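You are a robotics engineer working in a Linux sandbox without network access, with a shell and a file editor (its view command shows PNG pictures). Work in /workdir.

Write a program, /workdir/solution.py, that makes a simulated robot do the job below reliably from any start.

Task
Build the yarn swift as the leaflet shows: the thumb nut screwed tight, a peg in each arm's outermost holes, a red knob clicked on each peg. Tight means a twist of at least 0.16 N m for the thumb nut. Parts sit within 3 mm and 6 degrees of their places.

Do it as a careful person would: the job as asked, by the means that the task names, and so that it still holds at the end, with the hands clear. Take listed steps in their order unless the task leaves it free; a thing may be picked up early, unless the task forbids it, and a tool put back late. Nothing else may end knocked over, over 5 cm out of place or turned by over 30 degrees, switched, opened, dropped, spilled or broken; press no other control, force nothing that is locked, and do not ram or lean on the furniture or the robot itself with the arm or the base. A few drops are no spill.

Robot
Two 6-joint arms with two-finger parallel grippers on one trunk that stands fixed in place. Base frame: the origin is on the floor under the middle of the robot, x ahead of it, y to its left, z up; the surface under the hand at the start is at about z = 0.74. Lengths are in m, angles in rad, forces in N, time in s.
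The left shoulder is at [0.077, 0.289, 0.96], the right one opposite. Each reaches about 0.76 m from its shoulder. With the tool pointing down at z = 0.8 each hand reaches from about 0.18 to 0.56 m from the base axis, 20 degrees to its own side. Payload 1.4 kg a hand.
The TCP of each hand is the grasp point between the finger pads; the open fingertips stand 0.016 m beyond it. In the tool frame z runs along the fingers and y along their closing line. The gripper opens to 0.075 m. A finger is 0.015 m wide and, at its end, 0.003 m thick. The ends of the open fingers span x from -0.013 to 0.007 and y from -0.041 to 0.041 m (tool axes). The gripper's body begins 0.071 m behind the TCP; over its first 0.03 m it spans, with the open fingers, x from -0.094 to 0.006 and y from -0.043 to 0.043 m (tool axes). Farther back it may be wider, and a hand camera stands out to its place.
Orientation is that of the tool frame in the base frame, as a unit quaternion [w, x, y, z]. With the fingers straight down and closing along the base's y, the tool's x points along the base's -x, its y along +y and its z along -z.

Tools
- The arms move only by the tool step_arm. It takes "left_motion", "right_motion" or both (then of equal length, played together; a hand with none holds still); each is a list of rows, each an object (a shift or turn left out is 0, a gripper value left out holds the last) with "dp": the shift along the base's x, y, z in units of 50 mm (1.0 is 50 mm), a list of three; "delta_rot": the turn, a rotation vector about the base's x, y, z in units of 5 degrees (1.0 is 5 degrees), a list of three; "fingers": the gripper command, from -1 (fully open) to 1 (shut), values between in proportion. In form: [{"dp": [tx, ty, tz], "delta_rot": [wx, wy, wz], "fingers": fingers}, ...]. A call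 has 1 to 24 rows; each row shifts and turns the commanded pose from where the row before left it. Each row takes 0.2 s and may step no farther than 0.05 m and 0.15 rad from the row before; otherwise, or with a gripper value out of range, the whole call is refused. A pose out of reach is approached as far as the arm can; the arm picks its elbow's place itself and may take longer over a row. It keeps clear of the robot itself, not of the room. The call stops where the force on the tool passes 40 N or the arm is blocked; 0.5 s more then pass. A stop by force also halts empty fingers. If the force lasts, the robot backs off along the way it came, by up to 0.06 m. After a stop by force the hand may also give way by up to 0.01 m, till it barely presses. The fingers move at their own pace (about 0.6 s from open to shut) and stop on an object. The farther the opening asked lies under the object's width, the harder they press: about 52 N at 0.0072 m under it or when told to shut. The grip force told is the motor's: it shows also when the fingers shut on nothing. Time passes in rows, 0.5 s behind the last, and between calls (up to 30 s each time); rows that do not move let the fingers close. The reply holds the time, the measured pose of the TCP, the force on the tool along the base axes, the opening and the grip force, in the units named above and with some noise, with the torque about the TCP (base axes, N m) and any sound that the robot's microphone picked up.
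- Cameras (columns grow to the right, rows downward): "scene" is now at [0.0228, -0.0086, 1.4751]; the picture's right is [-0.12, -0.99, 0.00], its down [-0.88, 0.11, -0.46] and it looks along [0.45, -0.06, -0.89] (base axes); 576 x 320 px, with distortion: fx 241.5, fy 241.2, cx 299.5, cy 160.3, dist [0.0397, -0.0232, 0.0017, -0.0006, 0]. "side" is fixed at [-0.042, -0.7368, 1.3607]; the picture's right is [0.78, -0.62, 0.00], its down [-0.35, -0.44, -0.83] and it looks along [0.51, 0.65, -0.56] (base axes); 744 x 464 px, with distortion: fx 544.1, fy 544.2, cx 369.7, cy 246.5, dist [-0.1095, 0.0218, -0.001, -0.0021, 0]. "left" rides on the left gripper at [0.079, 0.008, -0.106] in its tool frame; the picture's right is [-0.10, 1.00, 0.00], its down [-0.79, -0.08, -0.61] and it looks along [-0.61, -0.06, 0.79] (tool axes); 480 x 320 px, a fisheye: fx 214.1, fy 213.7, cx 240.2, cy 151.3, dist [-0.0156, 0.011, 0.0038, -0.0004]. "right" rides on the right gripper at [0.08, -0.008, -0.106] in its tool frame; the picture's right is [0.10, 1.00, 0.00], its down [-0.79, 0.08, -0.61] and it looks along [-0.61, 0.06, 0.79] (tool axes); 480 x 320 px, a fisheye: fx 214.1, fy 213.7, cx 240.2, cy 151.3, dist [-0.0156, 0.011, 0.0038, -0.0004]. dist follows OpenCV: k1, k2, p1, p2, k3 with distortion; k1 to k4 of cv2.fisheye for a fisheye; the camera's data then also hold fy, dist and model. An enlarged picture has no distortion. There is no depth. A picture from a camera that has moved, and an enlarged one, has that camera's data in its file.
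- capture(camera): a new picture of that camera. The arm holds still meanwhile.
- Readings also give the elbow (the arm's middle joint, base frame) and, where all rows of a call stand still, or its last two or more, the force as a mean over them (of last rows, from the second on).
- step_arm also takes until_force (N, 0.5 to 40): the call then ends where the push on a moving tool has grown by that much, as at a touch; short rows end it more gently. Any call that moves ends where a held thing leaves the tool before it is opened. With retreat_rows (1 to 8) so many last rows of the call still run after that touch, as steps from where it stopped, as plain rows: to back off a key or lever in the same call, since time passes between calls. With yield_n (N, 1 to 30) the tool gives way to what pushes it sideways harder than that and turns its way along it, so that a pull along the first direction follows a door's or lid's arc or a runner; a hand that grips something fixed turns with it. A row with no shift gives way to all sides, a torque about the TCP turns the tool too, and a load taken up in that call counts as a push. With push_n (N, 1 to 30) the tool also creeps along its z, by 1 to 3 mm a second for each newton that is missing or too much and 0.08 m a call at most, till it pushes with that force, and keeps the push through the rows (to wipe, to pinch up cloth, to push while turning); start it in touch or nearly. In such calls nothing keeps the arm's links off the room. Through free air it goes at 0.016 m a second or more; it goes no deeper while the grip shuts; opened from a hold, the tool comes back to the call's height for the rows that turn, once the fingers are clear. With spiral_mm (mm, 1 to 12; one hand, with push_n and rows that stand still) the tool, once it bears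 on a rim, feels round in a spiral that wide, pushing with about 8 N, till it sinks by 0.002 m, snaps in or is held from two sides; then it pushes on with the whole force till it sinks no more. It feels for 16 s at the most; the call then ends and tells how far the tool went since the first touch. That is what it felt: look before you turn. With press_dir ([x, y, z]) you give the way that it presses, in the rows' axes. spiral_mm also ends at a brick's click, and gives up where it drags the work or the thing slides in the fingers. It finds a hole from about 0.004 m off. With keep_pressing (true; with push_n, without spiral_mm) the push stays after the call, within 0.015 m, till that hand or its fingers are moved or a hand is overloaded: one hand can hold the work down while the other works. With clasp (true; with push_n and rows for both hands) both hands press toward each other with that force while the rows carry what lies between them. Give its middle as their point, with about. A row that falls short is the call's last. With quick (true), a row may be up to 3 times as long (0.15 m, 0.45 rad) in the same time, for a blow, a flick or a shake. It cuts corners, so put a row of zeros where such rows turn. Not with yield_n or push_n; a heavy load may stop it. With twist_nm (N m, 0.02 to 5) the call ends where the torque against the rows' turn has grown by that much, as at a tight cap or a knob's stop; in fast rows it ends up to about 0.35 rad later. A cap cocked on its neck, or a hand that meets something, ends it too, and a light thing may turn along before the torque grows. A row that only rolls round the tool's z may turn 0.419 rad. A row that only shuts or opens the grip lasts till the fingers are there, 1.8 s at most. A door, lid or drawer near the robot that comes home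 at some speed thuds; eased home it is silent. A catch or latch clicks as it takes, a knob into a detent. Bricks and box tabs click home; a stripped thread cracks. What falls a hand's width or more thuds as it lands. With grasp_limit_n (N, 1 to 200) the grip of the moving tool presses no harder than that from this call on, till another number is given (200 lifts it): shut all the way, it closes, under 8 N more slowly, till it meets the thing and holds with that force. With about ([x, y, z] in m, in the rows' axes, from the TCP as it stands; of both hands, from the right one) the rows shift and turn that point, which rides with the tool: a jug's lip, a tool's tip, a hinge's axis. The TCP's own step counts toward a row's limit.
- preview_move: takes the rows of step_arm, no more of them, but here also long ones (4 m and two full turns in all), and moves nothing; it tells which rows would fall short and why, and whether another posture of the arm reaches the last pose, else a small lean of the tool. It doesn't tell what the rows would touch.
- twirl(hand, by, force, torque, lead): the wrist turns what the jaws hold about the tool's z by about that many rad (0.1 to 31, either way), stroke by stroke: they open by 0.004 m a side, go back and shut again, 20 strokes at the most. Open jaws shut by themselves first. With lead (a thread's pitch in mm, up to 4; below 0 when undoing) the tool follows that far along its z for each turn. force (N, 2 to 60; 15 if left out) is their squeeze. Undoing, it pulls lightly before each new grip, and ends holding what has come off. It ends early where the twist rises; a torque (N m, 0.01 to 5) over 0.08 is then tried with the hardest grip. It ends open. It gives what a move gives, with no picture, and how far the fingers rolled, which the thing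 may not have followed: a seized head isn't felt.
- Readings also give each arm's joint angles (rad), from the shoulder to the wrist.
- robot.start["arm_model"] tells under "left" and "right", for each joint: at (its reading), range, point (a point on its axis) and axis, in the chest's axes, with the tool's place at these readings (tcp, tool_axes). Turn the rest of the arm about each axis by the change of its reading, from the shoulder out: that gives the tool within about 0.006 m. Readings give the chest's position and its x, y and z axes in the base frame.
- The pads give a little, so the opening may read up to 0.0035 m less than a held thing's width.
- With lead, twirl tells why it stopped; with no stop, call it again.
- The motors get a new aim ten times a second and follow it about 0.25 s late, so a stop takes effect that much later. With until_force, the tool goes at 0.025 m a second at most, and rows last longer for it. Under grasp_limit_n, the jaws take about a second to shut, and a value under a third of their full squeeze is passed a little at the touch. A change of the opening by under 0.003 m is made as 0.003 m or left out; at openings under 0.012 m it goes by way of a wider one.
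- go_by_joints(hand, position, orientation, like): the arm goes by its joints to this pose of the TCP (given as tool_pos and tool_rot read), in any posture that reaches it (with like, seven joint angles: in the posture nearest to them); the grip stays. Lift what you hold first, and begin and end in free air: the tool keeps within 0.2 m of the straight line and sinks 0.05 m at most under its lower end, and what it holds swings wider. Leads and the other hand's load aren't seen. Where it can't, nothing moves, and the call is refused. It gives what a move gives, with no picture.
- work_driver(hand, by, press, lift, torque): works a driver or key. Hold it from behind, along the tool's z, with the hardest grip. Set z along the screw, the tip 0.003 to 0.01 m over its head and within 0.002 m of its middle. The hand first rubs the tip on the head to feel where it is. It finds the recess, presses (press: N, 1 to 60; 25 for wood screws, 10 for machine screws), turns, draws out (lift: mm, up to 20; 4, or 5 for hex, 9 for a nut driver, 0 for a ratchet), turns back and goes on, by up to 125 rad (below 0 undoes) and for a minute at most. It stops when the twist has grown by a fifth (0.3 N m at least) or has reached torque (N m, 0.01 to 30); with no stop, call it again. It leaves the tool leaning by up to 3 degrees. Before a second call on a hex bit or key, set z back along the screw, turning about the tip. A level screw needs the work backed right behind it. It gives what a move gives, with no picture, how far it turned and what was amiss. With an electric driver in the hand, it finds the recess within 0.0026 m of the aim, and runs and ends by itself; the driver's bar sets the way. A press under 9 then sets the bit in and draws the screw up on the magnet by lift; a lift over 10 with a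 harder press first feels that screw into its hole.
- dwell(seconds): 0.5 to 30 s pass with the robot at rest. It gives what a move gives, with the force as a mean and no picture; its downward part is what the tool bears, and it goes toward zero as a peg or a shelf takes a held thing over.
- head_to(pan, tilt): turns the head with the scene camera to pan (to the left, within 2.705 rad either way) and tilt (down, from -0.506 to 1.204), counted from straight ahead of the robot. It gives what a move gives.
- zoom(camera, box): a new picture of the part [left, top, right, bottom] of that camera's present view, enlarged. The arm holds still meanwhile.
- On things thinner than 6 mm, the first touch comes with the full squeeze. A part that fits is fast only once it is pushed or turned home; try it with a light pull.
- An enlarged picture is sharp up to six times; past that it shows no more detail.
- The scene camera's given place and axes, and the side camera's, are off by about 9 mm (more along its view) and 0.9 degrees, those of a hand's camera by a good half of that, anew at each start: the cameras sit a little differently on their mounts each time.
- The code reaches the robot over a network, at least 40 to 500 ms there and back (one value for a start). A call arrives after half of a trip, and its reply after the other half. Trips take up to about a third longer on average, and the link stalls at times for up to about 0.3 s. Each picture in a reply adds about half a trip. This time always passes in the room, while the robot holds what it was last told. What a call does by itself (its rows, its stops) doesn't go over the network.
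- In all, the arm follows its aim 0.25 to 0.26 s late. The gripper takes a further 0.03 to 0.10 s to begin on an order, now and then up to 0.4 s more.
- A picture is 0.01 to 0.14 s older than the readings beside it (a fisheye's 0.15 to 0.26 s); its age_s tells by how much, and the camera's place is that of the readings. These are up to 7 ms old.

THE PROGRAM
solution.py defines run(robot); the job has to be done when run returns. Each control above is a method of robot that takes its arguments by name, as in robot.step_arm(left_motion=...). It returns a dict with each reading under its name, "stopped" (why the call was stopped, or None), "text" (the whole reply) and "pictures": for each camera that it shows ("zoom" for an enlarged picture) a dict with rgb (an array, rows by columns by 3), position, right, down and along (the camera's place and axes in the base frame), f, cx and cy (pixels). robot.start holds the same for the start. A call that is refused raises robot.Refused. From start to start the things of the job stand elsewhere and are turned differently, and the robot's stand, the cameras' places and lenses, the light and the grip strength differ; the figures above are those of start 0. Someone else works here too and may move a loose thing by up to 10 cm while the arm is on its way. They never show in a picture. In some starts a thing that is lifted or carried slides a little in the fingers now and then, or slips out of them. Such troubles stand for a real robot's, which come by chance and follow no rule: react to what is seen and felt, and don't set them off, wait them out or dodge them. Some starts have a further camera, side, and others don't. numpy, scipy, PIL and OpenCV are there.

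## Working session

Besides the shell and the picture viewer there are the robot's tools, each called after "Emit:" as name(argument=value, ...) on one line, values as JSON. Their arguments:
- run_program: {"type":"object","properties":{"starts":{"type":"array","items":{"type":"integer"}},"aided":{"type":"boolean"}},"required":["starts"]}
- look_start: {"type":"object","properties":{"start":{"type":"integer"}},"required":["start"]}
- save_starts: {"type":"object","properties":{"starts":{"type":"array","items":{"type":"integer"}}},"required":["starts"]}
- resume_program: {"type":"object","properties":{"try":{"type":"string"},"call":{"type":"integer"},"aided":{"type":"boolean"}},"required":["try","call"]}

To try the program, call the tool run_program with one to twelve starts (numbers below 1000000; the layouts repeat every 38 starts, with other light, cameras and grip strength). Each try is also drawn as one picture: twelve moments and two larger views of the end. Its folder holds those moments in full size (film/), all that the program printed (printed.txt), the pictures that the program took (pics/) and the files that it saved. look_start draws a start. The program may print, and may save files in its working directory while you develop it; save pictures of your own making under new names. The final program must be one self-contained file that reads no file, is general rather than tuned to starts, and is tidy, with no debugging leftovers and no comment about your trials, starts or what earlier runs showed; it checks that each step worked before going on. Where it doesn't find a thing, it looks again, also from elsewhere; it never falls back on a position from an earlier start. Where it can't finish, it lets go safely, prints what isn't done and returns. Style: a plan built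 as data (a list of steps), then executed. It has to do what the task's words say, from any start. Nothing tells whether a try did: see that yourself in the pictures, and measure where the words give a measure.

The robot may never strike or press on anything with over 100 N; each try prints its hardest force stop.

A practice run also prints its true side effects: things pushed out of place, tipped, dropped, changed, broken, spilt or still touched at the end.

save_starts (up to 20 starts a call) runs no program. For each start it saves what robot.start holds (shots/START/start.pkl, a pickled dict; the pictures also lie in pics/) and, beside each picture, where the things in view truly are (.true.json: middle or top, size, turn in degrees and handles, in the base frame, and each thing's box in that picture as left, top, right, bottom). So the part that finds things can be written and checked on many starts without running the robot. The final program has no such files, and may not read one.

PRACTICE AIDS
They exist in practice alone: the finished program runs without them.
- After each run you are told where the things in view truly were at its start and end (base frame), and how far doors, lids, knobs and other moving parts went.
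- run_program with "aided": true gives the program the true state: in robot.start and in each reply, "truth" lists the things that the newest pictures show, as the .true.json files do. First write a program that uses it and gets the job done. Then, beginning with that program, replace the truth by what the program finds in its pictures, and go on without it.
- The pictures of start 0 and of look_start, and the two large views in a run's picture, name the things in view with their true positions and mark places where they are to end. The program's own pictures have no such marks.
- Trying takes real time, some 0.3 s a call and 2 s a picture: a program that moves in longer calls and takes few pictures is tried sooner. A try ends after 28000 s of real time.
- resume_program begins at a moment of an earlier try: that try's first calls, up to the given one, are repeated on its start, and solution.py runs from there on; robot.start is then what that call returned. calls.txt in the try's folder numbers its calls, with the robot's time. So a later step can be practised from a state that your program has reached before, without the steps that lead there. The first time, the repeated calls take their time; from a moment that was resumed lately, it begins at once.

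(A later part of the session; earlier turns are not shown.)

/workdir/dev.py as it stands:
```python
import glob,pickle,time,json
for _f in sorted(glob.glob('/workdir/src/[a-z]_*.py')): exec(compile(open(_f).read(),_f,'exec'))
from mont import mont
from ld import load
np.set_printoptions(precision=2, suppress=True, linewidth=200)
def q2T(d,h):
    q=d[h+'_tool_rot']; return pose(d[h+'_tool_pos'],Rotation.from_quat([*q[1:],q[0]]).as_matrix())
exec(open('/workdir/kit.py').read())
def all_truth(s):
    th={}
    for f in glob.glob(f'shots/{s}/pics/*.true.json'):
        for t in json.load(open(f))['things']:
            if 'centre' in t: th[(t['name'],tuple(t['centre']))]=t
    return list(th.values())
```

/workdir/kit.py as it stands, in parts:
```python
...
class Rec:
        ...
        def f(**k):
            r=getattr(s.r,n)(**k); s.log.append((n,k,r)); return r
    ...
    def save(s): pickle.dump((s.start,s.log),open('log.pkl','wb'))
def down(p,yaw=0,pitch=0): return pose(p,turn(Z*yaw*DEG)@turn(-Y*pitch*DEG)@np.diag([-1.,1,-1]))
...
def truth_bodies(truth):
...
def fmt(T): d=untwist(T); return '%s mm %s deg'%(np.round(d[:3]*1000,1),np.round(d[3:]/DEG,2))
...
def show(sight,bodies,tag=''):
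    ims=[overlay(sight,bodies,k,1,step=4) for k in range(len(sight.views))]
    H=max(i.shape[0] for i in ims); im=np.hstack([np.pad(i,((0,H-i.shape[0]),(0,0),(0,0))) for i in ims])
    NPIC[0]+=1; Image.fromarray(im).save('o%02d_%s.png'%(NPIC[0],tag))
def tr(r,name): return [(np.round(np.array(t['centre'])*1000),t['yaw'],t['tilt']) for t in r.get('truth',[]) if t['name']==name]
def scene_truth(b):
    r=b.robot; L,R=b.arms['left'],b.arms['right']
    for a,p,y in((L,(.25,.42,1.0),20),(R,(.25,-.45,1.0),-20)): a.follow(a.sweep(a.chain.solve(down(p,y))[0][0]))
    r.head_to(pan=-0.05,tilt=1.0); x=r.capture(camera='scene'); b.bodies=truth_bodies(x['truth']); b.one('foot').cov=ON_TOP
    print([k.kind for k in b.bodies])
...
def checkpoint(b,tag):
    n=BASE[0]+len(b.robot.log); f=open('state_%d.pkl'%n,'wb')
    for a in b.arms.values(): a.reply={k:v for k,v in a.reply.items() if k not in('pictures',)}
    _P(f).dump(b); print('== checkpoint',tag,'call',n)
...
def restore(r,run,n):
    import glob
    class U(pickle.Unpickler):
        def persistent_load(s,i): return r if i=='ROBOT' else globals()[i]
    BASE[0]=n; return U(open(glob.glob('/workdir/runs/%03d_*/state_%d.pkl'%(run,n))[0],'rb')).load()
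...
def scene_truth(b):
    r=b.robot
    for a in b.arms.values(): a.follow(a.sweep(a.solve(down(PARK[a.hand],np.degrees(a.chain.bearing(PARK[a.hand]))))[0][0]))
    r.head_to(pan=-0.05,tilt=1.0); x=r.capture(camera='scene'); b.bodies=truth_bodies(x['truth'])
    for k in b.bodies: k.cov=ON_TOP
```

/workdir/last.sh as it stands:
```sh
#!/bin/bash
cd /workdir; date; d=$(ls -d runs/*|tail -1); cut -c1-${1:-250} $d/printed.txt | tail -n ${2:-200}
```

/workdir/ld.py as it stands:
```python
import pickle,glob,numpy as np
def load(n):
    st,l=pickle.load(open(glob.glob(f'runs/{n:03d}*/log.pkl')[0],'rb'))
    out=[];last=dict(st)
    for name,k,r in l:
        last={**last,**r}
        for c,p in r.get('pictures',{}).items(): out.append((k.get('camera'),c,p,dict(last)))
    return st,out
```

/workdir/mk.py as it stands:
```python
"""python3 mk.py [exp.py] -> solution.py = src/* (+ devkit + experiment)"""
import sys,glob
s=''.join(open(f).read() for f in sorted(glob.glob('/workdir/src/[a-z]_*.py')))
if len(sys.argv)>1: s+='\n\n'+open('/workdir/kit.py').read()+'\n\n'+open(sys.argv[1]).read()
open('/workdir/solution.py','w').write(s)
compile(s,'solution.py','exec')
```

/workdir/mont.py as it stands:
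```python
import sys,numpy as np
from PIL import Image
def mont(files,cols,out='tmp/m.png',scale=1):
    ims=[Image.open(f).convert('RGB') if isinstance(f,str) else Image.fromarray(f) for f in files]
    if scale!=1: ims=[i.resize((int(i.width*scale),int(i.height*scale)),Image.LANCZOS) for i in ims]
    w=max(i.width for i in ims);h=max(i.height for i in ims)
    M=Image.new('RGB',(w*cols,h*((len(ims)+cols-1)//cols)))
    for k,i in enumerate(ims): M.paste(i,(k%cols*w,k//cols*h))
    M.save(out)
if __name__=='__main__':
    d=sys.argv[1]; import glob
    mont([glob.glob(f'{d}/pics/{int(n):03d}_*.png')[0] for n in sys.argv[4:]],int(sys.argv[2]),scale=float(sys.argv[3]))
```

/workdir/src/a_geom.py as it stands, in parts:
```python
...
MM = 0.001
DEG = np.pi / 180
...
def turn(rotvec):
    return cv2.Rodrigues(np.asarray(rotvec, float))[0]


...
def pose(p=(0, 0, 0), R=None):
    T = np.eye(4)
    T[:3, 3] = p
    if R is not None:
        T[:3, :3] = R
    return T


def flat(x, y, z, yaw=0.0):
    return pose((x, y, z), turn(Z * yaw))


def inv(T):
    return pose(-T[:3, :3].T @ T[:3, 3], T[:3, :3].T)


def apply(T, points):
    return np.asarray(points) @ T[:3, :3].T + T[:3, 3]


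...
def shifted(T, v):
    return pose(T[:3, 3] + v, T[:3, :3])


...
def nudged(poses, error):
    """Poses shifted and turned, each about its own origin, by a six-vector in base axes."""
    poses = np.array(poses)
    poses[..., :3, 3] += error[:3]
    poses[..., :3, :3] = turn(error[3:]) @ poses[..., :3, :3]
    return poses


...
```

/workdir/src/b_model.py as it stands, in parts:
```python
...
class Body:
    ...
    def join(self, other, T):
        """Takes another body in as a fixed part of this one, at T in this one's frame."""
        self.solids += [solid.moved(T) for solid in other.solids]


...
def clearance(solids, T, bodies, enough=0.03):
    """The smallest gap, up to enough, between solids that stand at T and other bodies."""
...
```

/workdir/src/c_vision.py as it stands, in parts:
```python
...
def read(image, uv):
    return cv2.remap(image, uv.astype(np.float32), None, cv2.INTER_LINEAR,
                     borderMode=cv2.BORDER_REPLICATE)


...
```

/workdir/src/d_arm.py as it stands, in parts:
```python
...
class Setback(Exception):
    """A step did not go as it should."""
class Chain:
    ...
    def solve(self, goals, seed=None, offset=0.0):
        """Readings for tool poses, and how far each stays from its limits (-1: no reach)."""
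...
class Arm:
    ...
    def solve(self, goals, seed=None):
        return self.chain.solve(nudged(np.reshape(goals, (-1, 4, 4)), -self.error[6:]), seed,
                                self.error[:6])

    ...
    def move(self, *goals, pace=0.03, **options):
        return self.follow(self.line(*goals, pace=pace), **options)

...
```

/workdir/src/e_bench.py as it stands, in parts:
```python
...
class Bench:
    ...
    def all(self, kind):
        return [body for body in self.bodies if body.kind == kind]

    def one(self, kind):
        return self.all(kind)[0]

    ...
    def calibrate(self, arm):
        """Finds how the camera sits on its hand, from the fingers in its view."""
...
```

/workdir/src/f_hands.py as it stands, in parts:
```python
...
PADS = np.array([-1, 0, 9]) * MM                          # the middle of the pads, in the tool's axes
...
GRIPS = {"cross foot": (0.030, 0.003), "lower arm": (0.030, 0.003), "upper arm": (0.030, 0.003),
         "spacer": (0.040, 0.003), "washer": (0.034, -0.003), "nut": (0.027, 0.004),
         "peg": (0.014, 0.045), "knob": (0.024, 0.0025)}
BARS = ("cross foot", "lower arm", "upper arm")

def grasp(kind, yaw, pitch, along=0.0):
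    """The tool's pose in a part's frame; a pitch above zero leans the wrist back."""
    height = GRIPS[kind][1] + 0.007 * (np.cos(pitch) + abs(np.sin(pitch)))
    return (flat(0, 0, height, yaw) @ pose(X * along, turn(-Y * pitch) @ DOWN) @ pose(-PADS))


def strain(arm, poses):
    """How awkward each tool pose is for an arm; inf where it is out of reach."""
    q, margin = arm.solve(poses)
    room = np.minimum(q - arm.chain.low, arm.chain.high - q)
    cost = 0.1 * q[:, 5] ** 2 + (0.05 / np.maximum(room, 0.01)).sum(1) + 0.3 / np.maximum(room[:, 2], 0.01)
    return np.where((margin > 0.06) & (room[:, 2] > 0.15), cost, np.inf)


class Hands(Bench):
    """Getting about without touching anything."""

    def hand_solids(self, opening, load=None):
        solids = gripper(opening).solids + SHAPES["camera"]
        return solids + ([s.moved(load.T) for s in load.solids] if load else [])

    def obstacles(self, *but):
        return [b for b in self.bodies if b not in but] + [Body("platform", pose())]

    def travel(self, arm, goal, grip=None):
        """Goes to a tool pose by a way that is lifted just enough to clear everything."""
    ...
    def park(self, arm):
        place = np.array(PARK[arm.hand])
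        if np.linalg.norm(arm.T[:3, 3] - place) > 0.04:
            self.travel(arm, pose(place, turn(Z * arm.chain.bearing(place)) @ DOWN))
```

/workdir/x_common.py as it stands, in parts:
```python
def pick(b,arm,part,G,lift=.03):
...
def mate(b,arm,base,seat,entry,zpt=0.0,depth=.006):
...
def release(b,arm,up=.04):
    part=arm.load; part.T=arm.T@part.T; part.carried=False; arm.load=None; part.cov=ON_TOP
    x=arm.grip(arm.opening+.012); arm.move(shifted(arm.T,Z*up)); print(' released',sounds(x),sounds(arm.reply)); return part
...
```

Emit:
run_program(starts=[18], aided=true)

```text
start 18: the program crashed; ended at 153 s after 114 calls; force stops 2, the hardest at 47 N; side effects: sw spacer is still touched; sw washer is still touched; picture: runs/015_start18/film.png
truly, at the start (base frame, m): cross foot middle [0.455, 0.245, 0.758], turned -88.0 degrees; swift spacer middle [0.368, 0.313, 0.766], turned -105.0 degrees; thrust washer middle [0.375, 0.16, 0.76], turned -90.0 degrees; swift arm middle [0.525, 0.185, 0.758], turned -90.0 degrees; swift arm middle [0.525, -0.245, 0.758], turned -90.0 degrees; swift peg middle [0.44, -0.262, 0.796], turned -90.0 degrees; swift peg middle [0.44, -0.307, 0.796], turned -90.0 degrees; swift peg middle [0.44, -0.352, 0.796], turned -90.0 degrees; swift peg middle [0.44, -0.397, 0.796], turned -90.0 degrees; thumb nut middle [0.314, 0.239, 0.758], turned -153.0 degrees; peg knob middle [0.445, -0.157, 0.759], turned 5.0 degrees; peg knob middle [0.343, -0.292, 0.759], turned -25.0 degrees; peg knob middle [0.307, -0.168, 0.759], turned -158.0 degrees; peg knob middle [0.367, -0.195, 0.759], turned -79.0 degrees; swift foot middle [0.385, -0.03, 0.794], turned -45.0 degrees; swift project board middle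 [0.395, -0.03, 0.753], turned -90.0 degrees
truly, at the end (base frame, m): cross foot middle [0.465, 0.155, 0.764], turned -84.0 degrees; swift spacer middle [0.369, -0.014, 0.784], turned -149.0 degrees; thrust washer middle [0.368, -0.013, 0.809], turned -104.0 degrees; swift arm middle [0.525, 0.185, 0.758], turned -90.0 degrees; swift arm middle [0.525, -0.245, 0.758], turned -90.0 degrees; swift peg middle [0.44, -0.262, 0.796], turned -90.0 degrees; swift peg middle [0.44, -0.307, 0.796], turned -90.0 degrees; swift peg middle [0.44, -0.352, 0.796], turned -90.0 degrees; swift peg middle [0.44, -0.397, 0.796], turned -90.0 degrees; thumb nut middle [0.314, 0.239, 0.758], turned -153.0 degrees; peg knob middle [0.445, -0.157, 0.759], turned 5.0 degrees; peg knob middle [0.343, -0.292, 0.759], turned -25.0 degrees; peg knob middle [0.307, -0.168, 0.759], turned -158.0 degrees; peg knob middle [0.367, -0.195, 0.759], turned -79.0 degrees; swift foot middle [0.369, -0.013, 0.794], turned -45.0 degrees; swift project board middle [0.395, -0.03, 0.753], turned -90.0 degrees

 o10 hand [-0.6  0.5 -0.3  0.1  0.2 -0. ] | spacer [ 0.1 -0.  -0.  -0.  -0.2 -0. ] 0.69/207 | foot [ 0.1  0.  -0.   0.  -0.  -0. ] 0.21/411
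  err [ 2.98 -3.31  4.65 -1.07 -0.65  0.01] -> [ 0.55 -0.58  1.43 -0.45 -0.04 -0.43] 0.6 2
entered? part rel seat [-1.1 -0.2 70.9] mm [0.28 0.32 0.33] deg [-2.0, 0.9, 1.8] []
down part rel seat [-4.  -1.   4.4] mm [-0.09  0.29 -0.02] deg [0.0, -1.5, 2.4] []
 released [] []
[(array([382., -26., 784.]), -149.0, 0)] [(array([375., 160., 760.]), -90.0, 0)] [(array([382., -26., 794.]), -45.0, 0)]
== checkpoint spacer call 82
 o11 hand [ 1.4  1.4  3.2 -0.2 -0.1  0.1] | washer [ 0.3  0.7  0.  -0.  -0.  -0.6] 0.94/102
 pick washer [-1.28 -1.25 -7.54  0.24  0.51 -0.24] -> [-0.12 -0.3  -0.99  0.15  0.18 -0.03] 1
 grip 0.0323 0.0323 59.9 []
 o12 hand [ 0.4 -0.1 -2.   0.  -0.1  0.2] | washer [-0.4 -0.4  0.1 -0.1  1.  -0. ] 0.49/102 | foot [-4.3  0.4 -0.  -0.   0.  -0.1] 0.26/562
  err [ -0.76   1.59 -14.54  -0.94  -1.05  -0.25] -> [-0.53 -0.08  0.38  0.38  0.01 -0.83] 1.0 5
 o13 hand [-1.2 -0.4 -0.1  0.3  0.1 -0.3] | washer [-0.4  0.2  2.   0.1 -7.8  0. ] 0.61/113 | foot [-0.1  0.1 -0.  -0.   0.  -0. ] 0.26/541
  err [ -21.93   23.35 -114.06   12.25   12.1    -0.4 ] -> [-15.28  17.01 -68.76   5.13   5.23   0.42] 27.5 6
 o14 hand [ 3.9 -2.9  6.7 -1.2 -1.   0.4] | washer [ 0.4 -0.1 -0.2  0.1 -2.9 -0. ] 0.76/97 | foot [-1.4 -0.6 -0.1 -0.   0.   0.1] 0.33/671
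  err [ 3.35 -3.97 31.14 -2.25 -1.94 -0.02] -> [ 12.19 -13.81  24.11  -2.43  -2.36  -0.25] 14.8 6
entered? part rel seat [-15.8   1.4  12.4] mm [ 0.   -2.97  0.16] deg [6.9, -8.3, 7.9] ['stops so far: 3, the hardest at 47 N']
Traceback (most recent call last):
  File "solution.py", line 1037, in run
    L.move(P(-.002),pace=.01,free=False); st('down'); release(b,L,.06); foot.join(p,flat(0,0,z)); x=r.capture(camera='left'); print(tr(x,'swift spacer'),tr(x,'thrust washer'),tr(x,'swift foot')); checkpoint(b,kind)
    ~~~~~~^^^^^^^^^^^^^^^^^^^^^^^^^^^^^^
  File "solution.py", line 743, in move
    return self.follow(self.line(*goals, pace=pace), **options)
                       ~~~~~~~~~^^^^^^^^^^^^^^^^^^^
  File "solution.py", line 727, in line
    raise Setback(f"the {self.hand} hand does not reach that far")
<run_path>.Setback: the left hand does not reach that far
```

```bash
cd /workdir; ./last.sh 220
```

```text
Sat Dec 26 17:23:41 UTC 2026
right [-3.1 -2.9 -5.6] mm [ 0.12  0.19 -0.06] deg 0.6523076923076923 [  5.  -2.  -2.  -3.  17. -20.  -2.   1.   0.  -1.  -1.   1.]
left [-2.5 -1.8  0.2] mm [-0.11  0.36  0.24] deg 0.7120743034055728 [ -5.  -1.  -0.  11. -22.  10.   2.   2.   0.  -1.   1.   1.]
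 o3 hand [ 0.7 -1.6  2.  -0.5 -0.6 -0.1] | cross foot [ 1.9  0.2  0.  -0.   0.  -0. ] 0.02/353
 pick cross foot [  2.66   1.8  -15.51   0.33  -0.45   0.41] -> [  1.09   2.7  -14.16   1.71  -0.66   0.73] 4
 grip 0.0 0.0 46.1 []
 o4 hand [-0.9  2.3 -3.2  0.3  0.5 -0.1] | cross foot [ 0.2 -0.4 -1.1 -0.  -1.1  0.3] 0.01/233 | foot [-1.   0.9 -0.1  0.  -0.  -0.2] 0.91/326
  err [-9.87  8.79 17.81 -0.91  1.97 -0.25] -> [ 4.41 -2.73 10.18 -1.88 -1.99  0.33] 4.1 6
 o5 hand [ 1.1 -1.1 -0.3 -0.  -0.  -0.1] | cross foot [ 0.  0.  0. -0.  0. -0.] 0.00/252 | foot [ 0.7 -0.1 -0.1  0.  -0.  -0. ] 1.00/281
  err [ 3.66 -2.29 10.4  -1.86 -1.97  0.42] -> [ 0.05  0.44 -1.47 -0.84 -0.82  0.28] 1.0 6
 o6 hand [-0.3  0.  -0.6  0.1  0.1 -0. ] | cross foot [-0.  -0.  -0.  -0.   0.2 -0.1] 0.00/255 | foot [ 0.3 -0.  -0.1  0.  -0.   0. ] 1.00/271
  err [ 0.59  0.16 -0.92 -0.75 -1.09  0.44] -> [-0.53  0.17 -1.46 -0.73 -0.83  0.58] 1.0 6
entered? part rel seat [-0.   2.  75.9] mm [ 1.95  0.24 -0.58] deg [-3.4, 2.6, 1.4] []
12 part rel seat [-1.3  3.3 10.1] mm [0.4  0.05 0.28] deg [-0.5, 0.1, 1.4] []
-4 part rel seat [ 1.1 -6.5  0.4] mm [-1.13 -0.31 -0.05] deg [-6.3, 4.3, 0.9] []
 released [] []
== checkpoint cross call 51
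 o7 hand [-0.  -1.2  2.6 -0.1  0.3  0.3] | spacer [ 0.7 -0.3 -0.   0.  -0.   0.2] 0.91/172
 pick spacer [ 4.66  1.16 -0.14  0.44 -0.9  -0.4 ] -> [-1.25 -0.54  0.4   0.1   0.59 -0.49] 1
 grip 0.0383 0.0383 60.1 []
 o8 hand [-0.7 -0.3 -2.6  0.3 -0.3 -0.1] | spacer [ 0.2  0.8 -0.1 -0.1 -1.8 -0. ] 0.66/192 | foot [-0.6 -0.6 -0.  -0.  -0.   0.1] 0.24/437
  err [  4.68   3.54 -15.53   1.26   0.58   0.49] -> [-0.33 -0.06  0.6  -0.53  0.46 -0.3 ] 0.7 4
 o9 hand [ 0.4 -0.5 -0.8 -0.   0.2  0. ] | spacer [-0.1  0.1  0.1  0.1  0.1 -0. ] 0.67/210 | foot [ 0.3 -0.2 -0.  -0.  -0.   0. ] 0.21/420
  err [-0.52 -0.04  1.22 -0.64  0.33 -0.32] -> [ 2.3  -2.81  4.4  -1.14 -0.58  0.01] 3.5 6
 o10 hand [-0.6  0.5 -0.3  0.1  0.2 -0. ] | spacer [ 0.1 -0.  -0.  -0.  -0.2 -0. ] 0.69/207 | foot [ 0.1  0.  -0.   0.  -0.  -0. ] 0.21/411
  err [ 2.98 -3.31  4.65 -1.07 -0.65  0.01] -> [ 0.55 -0.58  1.43 -0.45 -0.04 -0.43] 0.6 2
entered? part rel seat [-1.1 -0.2 70.9] mm [0.28 0.32 0.33] deg [-2.0, 0.9, 1.8] []
down part rel seat [-4.  -1.   4.4] mm [-0.09  0.29 -0.02] deg [0.0, -1.5, 2.4] []
 released [] []
[(array([382., -26., 784.]), -149.0, 0)] [(array([375., 160., 760.]), -90.0, 0)] [(array([382., -26., 794.]), -45.0, 0)]
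== checkpoint spacer call 82
 o11 hand [ 1.4  1.4  3.2 -0.2 -0.1  0.1] | washer [ 0.3  0.7  0.  -0.  -0.  -0.6] 0.94/102
 pick washer [-1.28 -1.25 -7.54  0.24  0.51 -0.24] -> [-0.12 -0.3  -0.99  0.15  0.18 -0.03] 1
 grip 0.0323 0.0323 59.9 []
 o12 hand [ 0.4 -0.1 -2.   0.  -0.1  0.2] | washer [-0.4 -0.4  0.1 -0.1  1.  -0. ] 0.49/102 | foot [-4.3  0.4 -0.  -0.   0.  -0.1] 0.26/562
  err [ -0.76   1.59 -14.54  -0.94  -1.05  -0.25] -> [-0.53 -0.08  0.38  0.38  0.01 -0.83] 1.0 5
 o13 hand [-1.2 -0.4 -0.1  0.3  0.1 -0.3] | washer [-0.4  0.2  2.   0.1 -7.8  0. ] 0.61/113 | foot [-0.1  0.1 -0.  -0.   0.  -0. ] 0.26/541
  err [ -21.93   23.35 -114.06   12.25   12.1    -0.4 ] -> [-15.28  17.01 -68.76   5.13   5.23   0.42] 27.5 6
 o14 hand [ 3.9 -2.9  6.7 -1.2 -1.   0.4] | washer [ 0.4 -0.1 -0.2  0.1 -2.9 -0. ] 0.76/97 | foot [-1.4 -0.6 -0.1 -0.   0.   0.1] 0.33/671
  err [ 3.35 -3.97 31.14 -2.25 -1.94 -0.02] -> [ 12.19 -13.81  24.11  -2.43  -2.36  -0.25] 14.8 6
entered? part rel seat [-15.8   1.4  12.4] mm [ 0.   -2.97  0.16] deg [6.9, -8.3, 7.9] ['stops so far: 3, the hardest at 47 N']
Traceback (most recent call last):
  File "solution.py", line 1037, in run
    L.move(P(-.002),pace=.01,free=False); st('down'); release(b,L,.06); foot.join(p,flat(0,0,z)); x=r.capture(camera='left'); print(tr(x,'swift spacer'),tr(x,'thrust washer'),tr(x,'swift foot')); checkpoint(b,kind)
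    ~~~~~~^^^^^^^^^^^^^^^^^^^^^^^^^^^^^^
  File "solution.py", line 743, in move
    return self.follow(self.line(*goals, pace=pace), **options)
                       ~~~~~~~~~^^^^^^^^^^^^^^^^^^^
  File "solution.py", line 727, in line
    raise Setback(f"the {self.hand} hand does not reach that far")
<run_path>.Setback: the left hand does not reach that far
```

```bash
cd /workdir
python3 - <<'EOF'
s=open('/workdir/src/f_hands.py').read()
s=s.replace("(room[:, 2] > 0.15)","(room[:, 2] > 0.33)")
s=s.replace('''class Hands(Bench):''','''def spins(kind):
    """The turns about its own z that leave a part looking the same."""
    return [flat(0, 0, 0, yaw) for yaw in np.arange(-180, 180, 180 if kind in BARS else 15) * DEG]


def grasps(kind):
    """Ways to hold a kind of part, each with a cost."""
    if kind not in BARS:
        return [(0.002 * (pitch - 10) ** 2, grasp(kind, 0, pitch * DEG)) for pitch in range(-20, 46, 8)]
    offsets = (25, 35, -25, -35, -45) if kind == "lower arm" else (28, 38, -38, -48)
    return [(0.002 * pitch ** 2 + 0.02 * abs(along) + (along < 0), grasp(kind, 0, pitch * DEG, along * MM))
            for pitch in range(-8, 33, 8) for along in offsets]


class Hands(Bench):''')
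s+='''
    def options(self, arm, poses, costs, rise):
        """Tool poses that an arm reaches, also when risen by so much, easiest first."""
        poses = np.array(poses)
        costs = costs + strain(arm, poses) + strain(arm, nudged(poses, np.r_[Z * rise, 0, 0, 0]))
        return [(costs[k], poses[k]) for k in np.argsort(costs) if np.isfinite(costs[k])]

    def first_clear(self, options, opening, rise, things):
        solids = self.hand_solids(opening)
        for cost, T in options:
            if all(clearance(solids, shifted(T, Z * rise * t), things, 0.002) > 0.0012
                   for t in (0, 0.25, 0.6, 1)):
                return cost, T
        return np.inf, None

    def pick_options(self, arm, part, G):
        rolls = np.array([0, 7, -7, 14, -14, 20, -20] if part.kind in BARS else [0])
        poses = [part.T @ spin @ pose(Z * 0.015 * abs(np.sin(roll * DEG)), turn(X * roll * DEG)) @ G
                 for spin in spins(part.kind) for roll in rolls]
        return self.options(arm, poses, np.tile(0.01 * rolls ** 2, len(spins(part.kind))), HOVER)

    def choose(self, arms, part, seats, entry):
        """The easiest arm, grasp, tool pose at the part and pose of the part among the seats.

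        seats holds (cost, pose) pairs; the part comes down on them from the height entry.
        """
        width, things, found = GRIPS[part.kind][0], self.obstacles(part), []
        places = [seat @ spin for _, seat in seats for spin in spins(part.kind)]
        costs = np.repeat([cost for cost, _ in seats], len(spins(part.kind)))
        for arm, (cost, G) in itertools.product(arms, grasps(part.kind)):
            puts = self.options(arm, [place @ G for place in places], costs, entry + 0.015)
            picks = puts and self.pick_options(arm, part, G)
            if picks:
                found.append((cost + picks[0][0] + puts[0][0], cost, arm, G, picks, puts))
        best = (np.inf,)
        for least, cost, arm, G, picks, puts in sorted(found, key=lambda f: f[0]):
            if least >= best[0]:
                break
            put_cost, put = self.first_clear(puts, width + 0.01, entry, things)
            pick_cost, at = self.first_clear(picks * (put is not None), width + GAPE, HOVER, things)
            if cost + put_cost + pick_cost < best[0]:
                best = (cost + put_cost + pick_cost, arm, G, at, put @ inv(G))
        if len(best) == 1:
            raise Setback(f"no hand can take the {part.kind} to its place")
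        return best[1:]
'''
s=s.replace('''BARS = (''','''GAPE, HOVER = 0.016, 0.05                                 # room round a part, and over it for a look
BARS = (''')
open('/workdir/src/f_hands.py','w').write(s)
EOF
cat > t7.py <<'EOF'
from dev import *
import sys
class Fake:
    def __init__(s,S): s.start=pickle.load(open(f'shots/{S}/start.pkl','rb'))
def desc(arm,G,at,put):
    z=G[:3,2]; return '%s pitch %d along %d J6 %d/%d q3 %.2f/%.2f roll %d'%(arm.hand[0],round(np.degrees(np.arctan2(z[0],-z[2]))),apply(G,PADS)[0]*1000,*[np.degrees(arm.solve(T)[0][0][5]) for T in(at,put@G)],*[arm.solve(T)[0][0][2] for T in(at,put@G)],np.degrees(np.arcsin(at[2,1])))
if __name__=='__main__':
  for S in map(int,sys.argv[1:]):
    b=Hands(Fake(S)); b.bodies=truth_bodies(all_truth(S)); foot=b.one('foot'); print(S,foot.p); arms=list(b.arms.values())
    for kind,z,yaw,entry in (('cross foot',0,90,.081),('spacer',.018,0,.072),('washer',.052,0,.038),('lower arm',.058,0,.032),('upper arm',.058,90,.023),('nut',.076,0,.014)):
        if not b.all(kind): continue
        p=b.one(kind); t=time.time(); seat=flat(0,0,z,yaw*DEG)
        try: print('  ',kind,desc(*b.choose(arms,p,[(0,foot.T@seat)],entry)),'%.1fs'%(time.time()-t))
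        except Setback as e: print('  ',e)
        b.bodies.remove(p); foot.join(p,seat)
EOF
python3 t7.py 15 18 3 13 7
```

```text
15 [0.39 0.02 0.75]
   cross foot l pitch 0 along 28 J6 -77/76 q3 1.68/1.46 roll 0 0.7s
   spacer r pitch 20 along 0 J6 5/0 q3 1.10/1.63 roll 0 0.5s
   washer l pitch 12 along 0 J6 0/-4 q3 2.13/1.54 roll 0 0.5s
   lower arm l pitch 8 along 25 J6 -76/-3 q3 1.20/1.22 roll 0 1.1s
   upper arm r pitch 16 along 28 J6 -74/0 q3 1.19/1.26 roll 0 0.8s
   nut l pitch 4 along 0 J6 -34/-3 q3 2.57/1.24 roll 0 0.5s
18 [ 0.39 -0.03  0.75]
   cross foot l pitch 0 along 28 J6 -70/81 q3 1.61/1.26 roll 0 0.7s
   spacer l pitch 12 along 0 J6 -2/0 q3 2.22/1.35 roll 0 0.5s
   washer l pitch 12 along 0 J6 -5/0 q3 2.04/1.30 roll 0 0.5s
   lower arm l pitch 16 along 25 J6 -73/0 q3 1.17/1.23 roll 0 1.0s
   upper arm r pitch 16 along 28 J6 -80/-4 q3 1.26/1.50 roll 0 0.8s
   nut l pitch 12 along 0 J6 -4/0 q3 2.43/1.24 roll 0 0.5s
3 [ 0.48 -0.13  0.75]
   no hand can take the cross foot to its place
   spacer r pitch 20 along 0 J6 -4/6 q3 1.21/1.62 roll 0 0.4s
   washer r pitch 28 along 0 J6 -3/6 q3 1.24/1.79 roll 0 0.4s
   no hand can take the lower arm to its place
   no hand can take the upper arm to its place
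   nut l pitch 36 along 0 J6 -4/0 q3 2.14/0.94 roll 0 0.4s
13 [0.48 0.07 0.75]
   cross foot l pitch 0 along 28 J6 78/-98 q3 1.20/1.26 roll -7 0.7s
   spacer l pitch 20 along 0 J6 1/-1 q3 2.32/1.46 roll 0 0.4s
   washer l pitch 20 along 0 J6 5/-1 q3 1.86/1.42 roll 0 0.4s
   no hand can take the lower arm to its place
   no hand can take the upper arm to its place
   nut l pitch 20 along 0 J6 2/-1 q3 1.91/1.36 roll 0 0.4s
7 [ 0.34 -0.03  0.75]
   cross foot l pitch 0 along 28 J6 -68/-75 q3 1.88/1.45 roll 0 0.7s
   spacer l pitch 12 along 0 J6 1/5 q3 2.42/1.57 roll 0 0.5s
   washer l pitch 12 along 0 J6 -2/5 q3 2.26/1.54 roll 0 0.5s
   lower arm l pitch 8 along 25 J6 -68/4 q3 1.46/1.22 roll 0 1.0s
   upper arm r pitch 8 along 28 J6 91/0 q3 1.62/1.51 roll 0 0.8s
   nut l pitch 4 along 0 J6 -40/4 q3 2.62/1.24 roll 0 0.5s
```

```bash
cd /workdir && python3 - <<'EOF'
s=open('/workdir/src/f_hands.py').read()
s=s.replace("pose(Z * 0.015 * abs(np.sin(roll * DEG)), turn(X * roll * DEG))","pose(Z * 0.02 * abs(np.sin(roll * DEG)), turn(X * roll * DEG))")
s=s.replace("[0, 7, -7, 14, -14, 20, -20]","[0, 5, -5, 10, -10, 14, -14, 18, -18]")
open('/workdir/src/f_hands.py','w').write(s)
EOF
python3 t7.py 3 13 0 10 17| grep -v "spacer\|washer"
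cat x_common.py > e3.py; cat >> e3.py <<'EOF'
def fetch(b,arms,kind,base,seat,entry):
    p=b.one(kind); arm,G,at,put=b.choose([b.arms[h] for h in arms],p,[(0,base.T@seat)],entry)
    for o in b.arms.values():
        if o is not arm: b.park(o)
    p.T=at@inv(G); pick(b,arm,p,G); return arm,p,inv(base.T)@put
def part_on(b,kind,base,z,yaw,entry,zpt=0):
    arm,p,seat=fetch(b,['left','right'],kind,base,flat(0,0,z,yaw*DEG),entry)
    st,P=mate(b,arm,base,seat,entry,zpt)
    arm.move(P(.012),P(-.004),pace=.01,free=False); st('-4')
    release(b,arm,entry+.012); x=b.robot.capture(camera=arm.hand); print([tr(x,n) for n in ('swift foot','cross foot','swift spacer','thrust washer','swift arm')])
    return p,seat
def run(robot):
    r=Rec(robot); b=Hands(r); L,R=b.arms['left'],b.arms['right']
    try:
        scene_truth(b); foot=b.one('foot')
        for a,dy in((R,-.12),(L,.13)):
            b.travel(a,down(foot.p+[-0.04,dy,.15],0)); s,h=b.calibrate(a); print(a.hand,fmt(h.T),h.support,np.round(a.error*1000)); show(s,b.bodies+[h],'cal')
            if a is R: b.park(a)
        for kind,z,yaw,entry,zpt in (('cross foot',0,90,.081,.009),('spacer',.018,0,.072,0),('washer',.052,0,.038,0)):
            foot.join(*part_on(b,kind,foot,z,yaw,entry,zpt)); checkpoint(b,kind)
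        p,_=part_on(b,'lower arm',foot,.058,0,.032); b.bodies.append(p); checkpoint(b,'lower')
        p.join(*part_on(b,'upper arm',p,0,90,.023,.009)); checkpoint(b,'upper')
    finally: r.save()
EOF
python3 mk.py e3.py
```

```text
3 [ 0.48 -0.13  0.75]
   no hand can take the cross foot to its place
   lower arm l pitch 32 along -35 J6 -75/0 q3 0.88/1.15 roll 14 0.8s
   upper arm r pitch 16 along 28 J6 -92/-21 q3 0.94/1.25 roll -14 0.7s
   nut l pitch 36 along 0 J6 -4/0 q3 2.14/0.94 roll 0 0.4s
13 [0.48 0.07 0.75]
   cross foot l pitch 0 along 28 J6 -84/-98 q3 1.20/1.26 roll 5 0.7s
   lower arm l pitch 16 along 25 J6 -86/-15 q3 0.96/1.06 roll 14 0.8s
   upper arm r pitch 24 along -38 J6 -80/-4 q3 0.93/1.22 roll -14 0.7s
   nut l pitch 20 along 0 J6 2/-1 q3 1.91/1.36 roll 0 0.4s
0 [ 0.48 -0.08  0.75]
   no hand can take the cross foot to its place
   lower arm l pitch 24 along -25 J6 -77/-3 q3 0.90/1.05 roll 14 0.9s
   upper arm r pitch 16 along 28 J6 -87/-16 q3 0.96/1.07 roll -14 0.6s
   nut r pitch 20 along 0 J6 3/-2 q3 1.21/1.39 roll 0 0.4s
10 [ 0.48 -0.03  0.75]
   no hand can take the cross foot to its place
   lower arm l pitch 16 along -35 J6 -82/-7 q3 0.93/1.10 roll 14 0.9s
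   upper arm r pitch 24 along 28 J6 -84/-11 q3 0.96/1.16 roll -14 0.6s
   nut r pitch 20 along 0 J6 22/2 q3 2.17/1.21 roll 0 0.4s
17 [0.48 0.02 0.75]
   cross foot l pitch -8 along 28 J6 81/-90 q3 1.17/0.99 roll -5 0.7s
   lower arm l pitch 24 along 25 J6 -83/-10 q3 0.95/1.14 roll 14 0.7s
   upper arm r pitch 16 along -38 J6 -83/-8 q3 0.94/1.18 roll -14 0.7s
   nut l pitch 20 along 0 J6 -6/3 q3 2.40/1.16 roll 0 0.4s
```

Emit:
run_program(starts=[15], aided=true)

```text
start 15: the program ran to its end; ended at 200 s after 144 calls; force stops 0; side effects: sw arm is still touched; picture: runs/016_start15/film.png
truly, at the start (base frame, m): cross foot middle [0.455, 0.295, 0.758], turned -88.0 degrees; swift spacer middle [0.236, 0.201, 0.766], turned 20.0 degrees; thrust washer middle [0.375, 0.21, 0.76], turned -90.0 degrees; swift arm middle [0.525, 0.235, 0.758], turned -90.0 degrees; swift arm middle [0.525, -0.195, 0.758], turned -90.0 degrees; swift peg middle [0.44, -0.212, 0.796], turned -90.0 degrees; swift peg middle [0.44, -0.257, 0.796], turned -90.0 degrees; swift peg middle [0.44, -0.302, 0.796], turned -90.0 degrees; swift peg middle [0.44, -0.347, 0.796], turned -90.0 degrees; thumb nut middle [0.254, 0.266, 0.758], turned 10.0 degrees; peg knob middle [0.479, -0.308, 0.759], turned -159.0 degrees; peg knob middle [0.442, -0.151, 0.759], turned 90.0 degrees; peg knob middle [0.243, 0.061, 0.759], turned 115.0 degrees; peg knob middle [0.327, -0.133, 0.759], turned -34.0 degrees; swift foot middle [0.385, 0.02, 0.794], turned -45.0 degrees; swift project board middle [0.395, 0.02, 0.753], turned -90.0 degrees
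truly, at the end (base frame, m): cross foot middle [0.331, 0.122, 0.767], turned -118.0 degrees; swift spacer middle [0.33, 0.122, 0.793], turned 19.0 degrees; thrust washer middle [0.329, 0.121, 0.813], turned -94.0 degrees; swift arm middle [0.327, 0.12, 0.828], turned -8.0 degrees; swift arm middle [0.393, 0.037, 0.781], turned -130.0 degrees; swift peg middle [0.44, -0.212, 0.796], turned -90.0 degrees; swift peg middle [0.44, -0.257, 0.796], turned -90.0 degrees; swift peg middle [0.44, -0.302, 0.796], turned -90.0 degrees; swift peg middle [0.44, -0.347, 0.796], turned -90.0 degrees; thumb nut middle [0.254, 0.266, 0.758], turned 10.0 degrees; peg knob middle [0.479, -0.308, 0.759], turned -159.0 degrees; peg knob middle [0.442, -0.151, 0.759], turned 90.0 degrees; peg knob middle [0.243, 0.061, 0.759], turned 115.0 degrees; peg knob middle [0.327, -0.133, 0.759], turned -34.0 degrees; swift project board middle [0.395, 0.02, 0.753], turned -90.0 degrees; swift foot middle [0.329, 0.121, 0.801], turned -29.0 degrees
rm [-0.   0.1 -0.  -0.   0.   0.1] 0.93/383
 pick lower arm [-2.35 -2.3  -8.39  0.11  0.92 -0.07] -> [ 0.97 -0.08 -0.74  0.04  0.54  0.29] 2
 grip 0.0297 0.0297 55.4 []
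 o14 hand [-0.7 -0.9 -2.4 -0.1  0.4 -0.5] | lower arm [-0.7 -0.4 -0.1 -0.   0.1 -0. ] 0.81/316 | foot [-0.1  0.8  0.   0.  -0.  -0.1] 0.87/272
  err [ 9.37  0.45 -9.51 -0.37 -1.58  1.06] -> [ 0.86  0.17  2.05 -0.4  -0.74  0.91] 0.9 3
 o15 hand [ 0.3  0.3  0.8  0.1 -0.1  0. ] | lower arm [-0.  -0.  -0.1  0.   0.2 -0. ] 0.81/336 | foot [-0.2 -0.   0.   0.  -0.  -0.1] 0.86/257
  err [ 0.42  0.04  1.33 -0.58 -0.82  0.81] -> [ 0.42  0.04  1.33 -0.58 -0.82  0.81] 0.8 0
entered? part rel seat [-1.8 -0.7 25.3] mm [-0.13  1.71 -0.65] deg [-6.7, 5.3, -2.7] []
-4 part rel seat [-0.1  0.6 -0.7] mm [0.06 0.28 0.28] deg [-0.8, -1.5, 4.4] []
 released [] []
[[(array([385.,  22., 794.]), -45.0, 0)], [(array([386.,  22., 758.]), -135.0, 180)], [(array([386.,  22., 784.]), 0.0, 0)], [(array([386.,  22., 804.]), -121.0, 0)], [(array([386.,  22., 816.]), -45.0, 0), (array([ 525., -195.,  758.]), -90.0, 180)]]
== checkpoint lower call 111
 o16 hand [ 1.1  1.2  1.6 -0.6 -0.   0.2] | upper arm [-0.2 -0.5 -0.   0.   0.  -0. ] 0.69/374
 pick upper arm [ 0.22  1.85 -3.65  0.19 -0.26  0.27] -> [0.04 0.16 0.09 0.04 0.27 0.02] 1
 grip 0.0297 0.0297 55.2 []
 o17 hand [ 3.5 -2.4  0.1  0.3  0.7  0.3] | upper arm [ 1.4  0.2 -0.  -0.1  0.  -0.2] 0.41/152 | lower arm [-0.  -0.1 -0.   0.  -0.   0.2] 0.01/348
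  err [ -4.11   4.01 -12.83   0.85  -1.01  -0.33] -> [ 0.8   0.85  1.84 -0.06 -1.02  0.79] 0.9 5
 o18 hand [-0.2 -0.2 -0.7 -0.1 -0.   0. ] | upper arm [-0.1 -0.   0.  -0.   0.1 -0. ] 0.37/153 | lower arm [-0.3  4.6  0.  -0.  -0.   1.9] 0.03/320
  err [ 4.03  4.7   2.51  0.15 -1.08  2.63] -> [ 0.61  0.65  1.18 -0.3   0.21  0.15] 0.7 2
 o19 hand [-0.   0.  -0.3  0.   0.  -0. ] | upper arm [ 0.1 -0.  -0.1 -0.  -0.1  0. ] 0.44/150 | lower arm [ 0.1  3.3  0.  -0.  -0.   2.7] 0.02/335
  err [ 2.88  2.96  1.58 -0.41  0.28  2.88] -> [-0.43 -0.47  0.76 -1.66  0.58 -0.17] 1.7 6
entered? part rel seat [ 1.3  0.3 22.7] mm [ 0.57 -1.74  0.14] deg [-5.0, -3.3, -0.6] []
-4 part rel seat [7.5 1.1 5.4] mm [ 0.41 -1.55  0.13] deg [0.3, -0.5, 1.2] []
 released [] []
[[(array([329., 121., 801.]), -29.0, 4)], [(array([331., 122., 767.]), -118.0, 176)], [(array([330., 122., 793.]), 19.0, 5)], [(array([329., 121., 813.]), -94.0, 5)], [(array([327., 120., 828.]), -8.0, 14), (array([393.,  37., 781.]), -130.0, 173)]]
== checkpoint upper call 144
```

```bash
cd /workdir; ./last.sh 220
```

```text
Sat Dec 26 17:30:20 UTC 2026
right [0.9 8.5 3. ] mm [ 0.12  0.33 -0.06] deg 0.6033333333333334 [  8.  -1.  -2.   8.  45. -29.  -0.   4.   0.  -2.  -1.   1.]
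left [ 7.   4.1 -8. ] mm [ 0.32 -0.   -0.29] deg 0.7432835820895523 [ 15.   2.  -3.  34.  36. -82.   7.  -5.   1.   3.   2.  -4.]
 o3 hand [-1.1 -0.5  1.1  1.1 -0.4  0. ] | cross foot [ 0.1 -0.7 -0.1  0.   0.   0.1] 0.94/359
 pick cross foot [ 1.67  0.32 -4.98 -0.15 -0.11  0.33] -> [ 1.26 -1.96 -0.71 -0.32  0.04  0.08] 1
 grip 0.0295 0.0295 54.7 []
 o4 hand [ 1.   1.7 -2.5  0.1 -0.5 -0.1] | cross foot [-0.8 -1.   0.9 -0.1  0.9  0. ] 0.82/297 | foot [-0.1 -0.3 -0.1 -0.   0.  -0.1] 0.89/263
  err [  0.02  -4.22 -10.15  -1.31   0.1    0.17] -> [-0.01 -0.23  1.43 -0.55 -0.42 -0.97] 1.0 2
 o5 hand [ 0.2 -0.2  0.4 -0.  -0.  -0.1] | cross foot [-0. -0. -0.  0. -0.  0.] 0.81/295 | foot [-0.1 -0.1 -0.1 -0.   0.   0. ] 0.89/270
  err [-0.32 -0.    1.   -0.5  -0.37 -0.9 ] -> [-0.32 -0.    1.   -0.5  -0.37 -0.9 ] 0.9 0
entered? part rel seat [ 0.1 -1.4 75.2] mm [-1.19  0.16  0.87] deg [-1.5, 1.2, 0.8] []
-4 part rel seat [ 0.1 -1.4 -0.6] mm [-0.51  0.38 -0.05] deg [-0.8, -0.7, 4.1] []
 released [] []
[[(array([386.,  22., 794.]), -45.0, 0)], [(array([386.,  22., 758.]), -135.0, 180)], [(array([236., 201., 766.]), 20.0, 0)], [(array([375., 210., 760.]), -90.0, 0)], [(array([525., 235., 758.]), -90.0, 0), (array([ 525.
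== checkpoint cross foot call 30
 o6 hand [-0.1 -6.3 -5.9 -0.7 -0.4  0.1] | spacer [-0.6 -0.2 -0.   0.  -0.  -0. ] 0.88/113
 pick spacer [ 2.01  1.96 -0.66  0.51 -0.53  0.09] -> [ 0.53 -0.05  0.95  0.04  0.16 -0.41] 3
 grip 0.0389 0.0389 55.1 []
 o7 hand [-1.2  0.7  3.4 -0.3  0.1 -0.5] | spacer [ 4.2 -2.6 -2.3 -0.6 -1.3 -0.3] 0.37/126 | foot [-0.6  1.7 -0.1  0.   0.  -0. ] 0.76/382
  err [ -0.24   7.08 -16.44   0.41   0.57   0.97] -> [ 0.46 -0.04 -0.92  0.01 -0.26 -0.54] 1.0 6
 o8 hand [ 0.6 -0.5  0.3  0.1  0.1 -0.1] | spacer [-2.1 -0.9  2.7 -0.7 -1.6 -0.1] 0.56/140 | foot [-0.3  0.1 -0.1 -0.   0.  -0. ] 0.75/390
  err [ 0.57  2.86 -4.   -0.7   1.27 -0.31] -> [-0.17 -0.08  1.27 -1.01  1.13  0.37] 1.2 6
 o9 hand [ 0.8  0.   0.2  0.  -0.   0. ] | spacer [-0.6 -0.3  1.  -0.2 -1.1 -0. ] 0.61/138 | foot [ 0.1  0.2 -0.1  0.  -0.  -0. ] 0.76/389
  err [-0.51  0.56  0.05 -1.63  2.05  0.38] -> [-0.37 -0.32  0.55  0.08 -0.03  0.61] 0.8 5
entered? part rel seat [-1.   0.4 66.4] mm [-0.11  0.8  -0.52] deg [-3.4, -2.5, 0.0] []
-4 part rel seat [0.4 1.3 2. ] mm [-0.08  0.15 -0.01] deg [0.2, -0.9, 2.4] []
 released [] []
[[(array([386.,  22., 794.]), -45.0, 0)], [(array([386.,  22., 758.]), -135.0, 180)], [(array([386.,  22., 784.]), 0.0, 0)], [(array([375., 210., 760.]), -90.0, 0)], [(array([525., 235., 758.]), -90.0, 0), (array([ 525.,
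== checkpoint spacer call 70
 o10 hand [ 1.3  2.5  1.2 -0.8  0.9  0.1] | washer [-0.1  1.2  0.  -0.  -0.   0.7] 0.96/112
 pick washer [ 1.99 -0.25 -2.96  0.01 -0.3   0.11] -> [ 0.93 -0.52 -0.61  0.16 -0.09 -0.  ] 1
 grip 0.0323 0.0323 55.4 []
 o11 hand [ 0.2 -0.5 -0.2  0.8 -0.1  0. ] | washer [ 0.6 -0.1  0.2 -0.1 -0.4  0. ] 0.58/107 | foot [ 0.3  0.3 -0.1 -0.   0.   0.2] 0.83/501
  err [  4.69   2.15 -15.86  -0.9    0.19   0.45] -> [-0.34 -0.29  1.19 -1.1  -0.9  -0.25] 1.0 2
 o12 hand [-0.3  0.  -1.2  0.1  0.1 -0.2] | washer [-0.1 -0.   0.1 -0.1 -0.1  0. ] 0.77/104 | foot [ 0.2  0.1 -0.1 -0.   0.  -0. ] 0.84/530
  err [ 0.36 -0.39  2.27 -1.15 -0.99 -0.16] -> [ 0.36 -0.39  2.27 -1.15 -0.99 -0.16] 0.9 0
entered? part rel seat [-1.5  0.7 33.3] mm [0.11 1.79 0.06] deg [-5.0, 2.3, 0.6] []
-4 part rel seat [-0.2 -1.8  3.1] mm [-0.08  0.29 -0.11] deg [0.9, 0.4, 5.7] []
 released [] []
[[(array([386.,  22., 794.]), -45.0, 0)], [(array([386.,  22., 758.]), -135.0, 180)], [(array([386.,  22., 784.]), 0.0, 0)], [(array([386.,  22., 804.]), -121.0, 0)], [(array([525., 235., 758.]), -90.0, 0), (array([ 525.
== checkpoint washer call 90
 o13 hand [ 0.6  1.2  2.2 -0.3 -0.3  0.4] | lower arm [-0.   0.1 -0.  -0.   0.   0.1] 0.93/383
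 pick lower arm [-2.35 -2.3  -8.39  0.11  0.92 -0.07] -> [ 0.97 -0.08 -0.74  0.04  0.54  0.29] 2
 grip 0.0297 0.0297 55.4 []
 o14 hand [-0.7 -0.9 -2.4 -0.1  0.4 -0.5] | lower arm [-0.7 -0.4 -0.1 -0.   0.1 -0. ] 0.81/316 | foot [-0.1  0.8  0.   0.  -0.  -0.1] 0.87/272
  err [ 9.37  0.45 -9.51 -0.37 -1.58  1.06] -> [ 0.86  0.17  2.05 -0.4  -0.74  0.91] 0.9 3
 o15 hand [ 0.3  0.3  0.8  0.1 -0.1  0. ] | lower arm [-0.  -0.  -0.1  0.   0.2 -0. ] 0.81/336 | foot [-0.2 -0.   0.   0.  -0.  -0.1] 0.86/257
  err [ 0.42  0.04  1.33 -0.58 -0.82  0.81] -> [ 0.42  0.04  1.33 -0.58 -0.82  0.81] 0.8 0
entered? part rel seat [-1.8 -0.7 25.3] mm [-0.13  1.71 -0.65] deg [-6.7, 5.3, -2.7] []
-4 part rel seat [-0.1  0.6 -0.7] mm [0.06 0.28 0.28] deg [-0.8, -1.5, 4.4] []
 released [] []
[[(array([385.,  22., 794.]), -45.0, 0)], [(array([386.,  22., 758.]), -135.0, 180)], [(array([386.,  22., 784.]), 0.0, 0)], [(array([386.,  22., 804.]), -121.0, 0)], [(array([386.,  22., 816.]), -45.0, 0), (array([ 525.
== checkpoint lower call 111
 o16 hand [ 1.1  1.2  1.6 -0.6 -0.   0.2] | upper arm [-0.2 -0.5 -0.   0.   0.  -0. ] 0.69/374
 pick upper arm [ 0.22  1.85 -3.65  0.19 -0.26  0.27] -> [0.04 0.16 0.09 0.04 0.27 0.02] 1
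 grip 0.0297 0.0297 55.2 []
 o17 hand [ 3.5 -2.4  0.1  0.3  0.7  0.3] | upper arm [ 1.4  0.2 -0.  -0.1  0.  -0.2] 0.41/152 | lower arm [-0.  -0.1 -0.   0.  -0.   0.2] 0.01/348
  err [ -4.11   4.01 -12.83   0.85  -1.01  -0.33] -> [ 0.8   0.85  1.84 -0.06 -1.02  0.79] 0.9 5
 o18 hand [-0.2 -0.2 -0.7 -0.1 -0.   0. ] | upper arm [-0.1 -0.   0.  -0.   0.1 -0. ] 0.37/153 | lower arm [-0.3  4.6  0.  -0.  -0.   1.9] 0.03/320
  err [ 4.03  4.7   2.51  0.15 -1.08  2.63] -> [ 0.61  0.65  1.18 -0.3   0.21  0.15] 0.7 2
 o19 hand [-0.   0.  -0.3  0.   0.  -0. ] | upper arm [ 0.1 -0.  -0.1 -0.  -0.1  0. ] 0.44/150 | lower arm [ 0.1  3.3  0.  -0.  -0.   2.7] 0.02/335
  err [ 2.88  2.96  1.58 -0.41  0.28  2.88] -> [-0.43 -0.47  0.76 -1.66  0.58 -0.17] 1.7 6
entered? part rel seat [ 1.3  0.3 22.7] mm [ 0.57 -1.74  0.14] deg [-5.0, -3.3, -0.6] []
-4 part rel seat [7.5 1.1 5.4] mm [ 0.41 -1.55  0.13] deg [0.3, -0.5, 1.2] []
 released [] []
[[(array([329., 121., 801.]), -29.0, 4)], [(array([331., 122., 767.]), -118.0, 176)], [(array([330., 122., 793.]), 19.0, 5)], [(array([329., 121., 813.]), -94.0, 5)], [(array([327., 120., 828.]), -8.0, 14), (array([393.,
== checkpoint upper call 144
```

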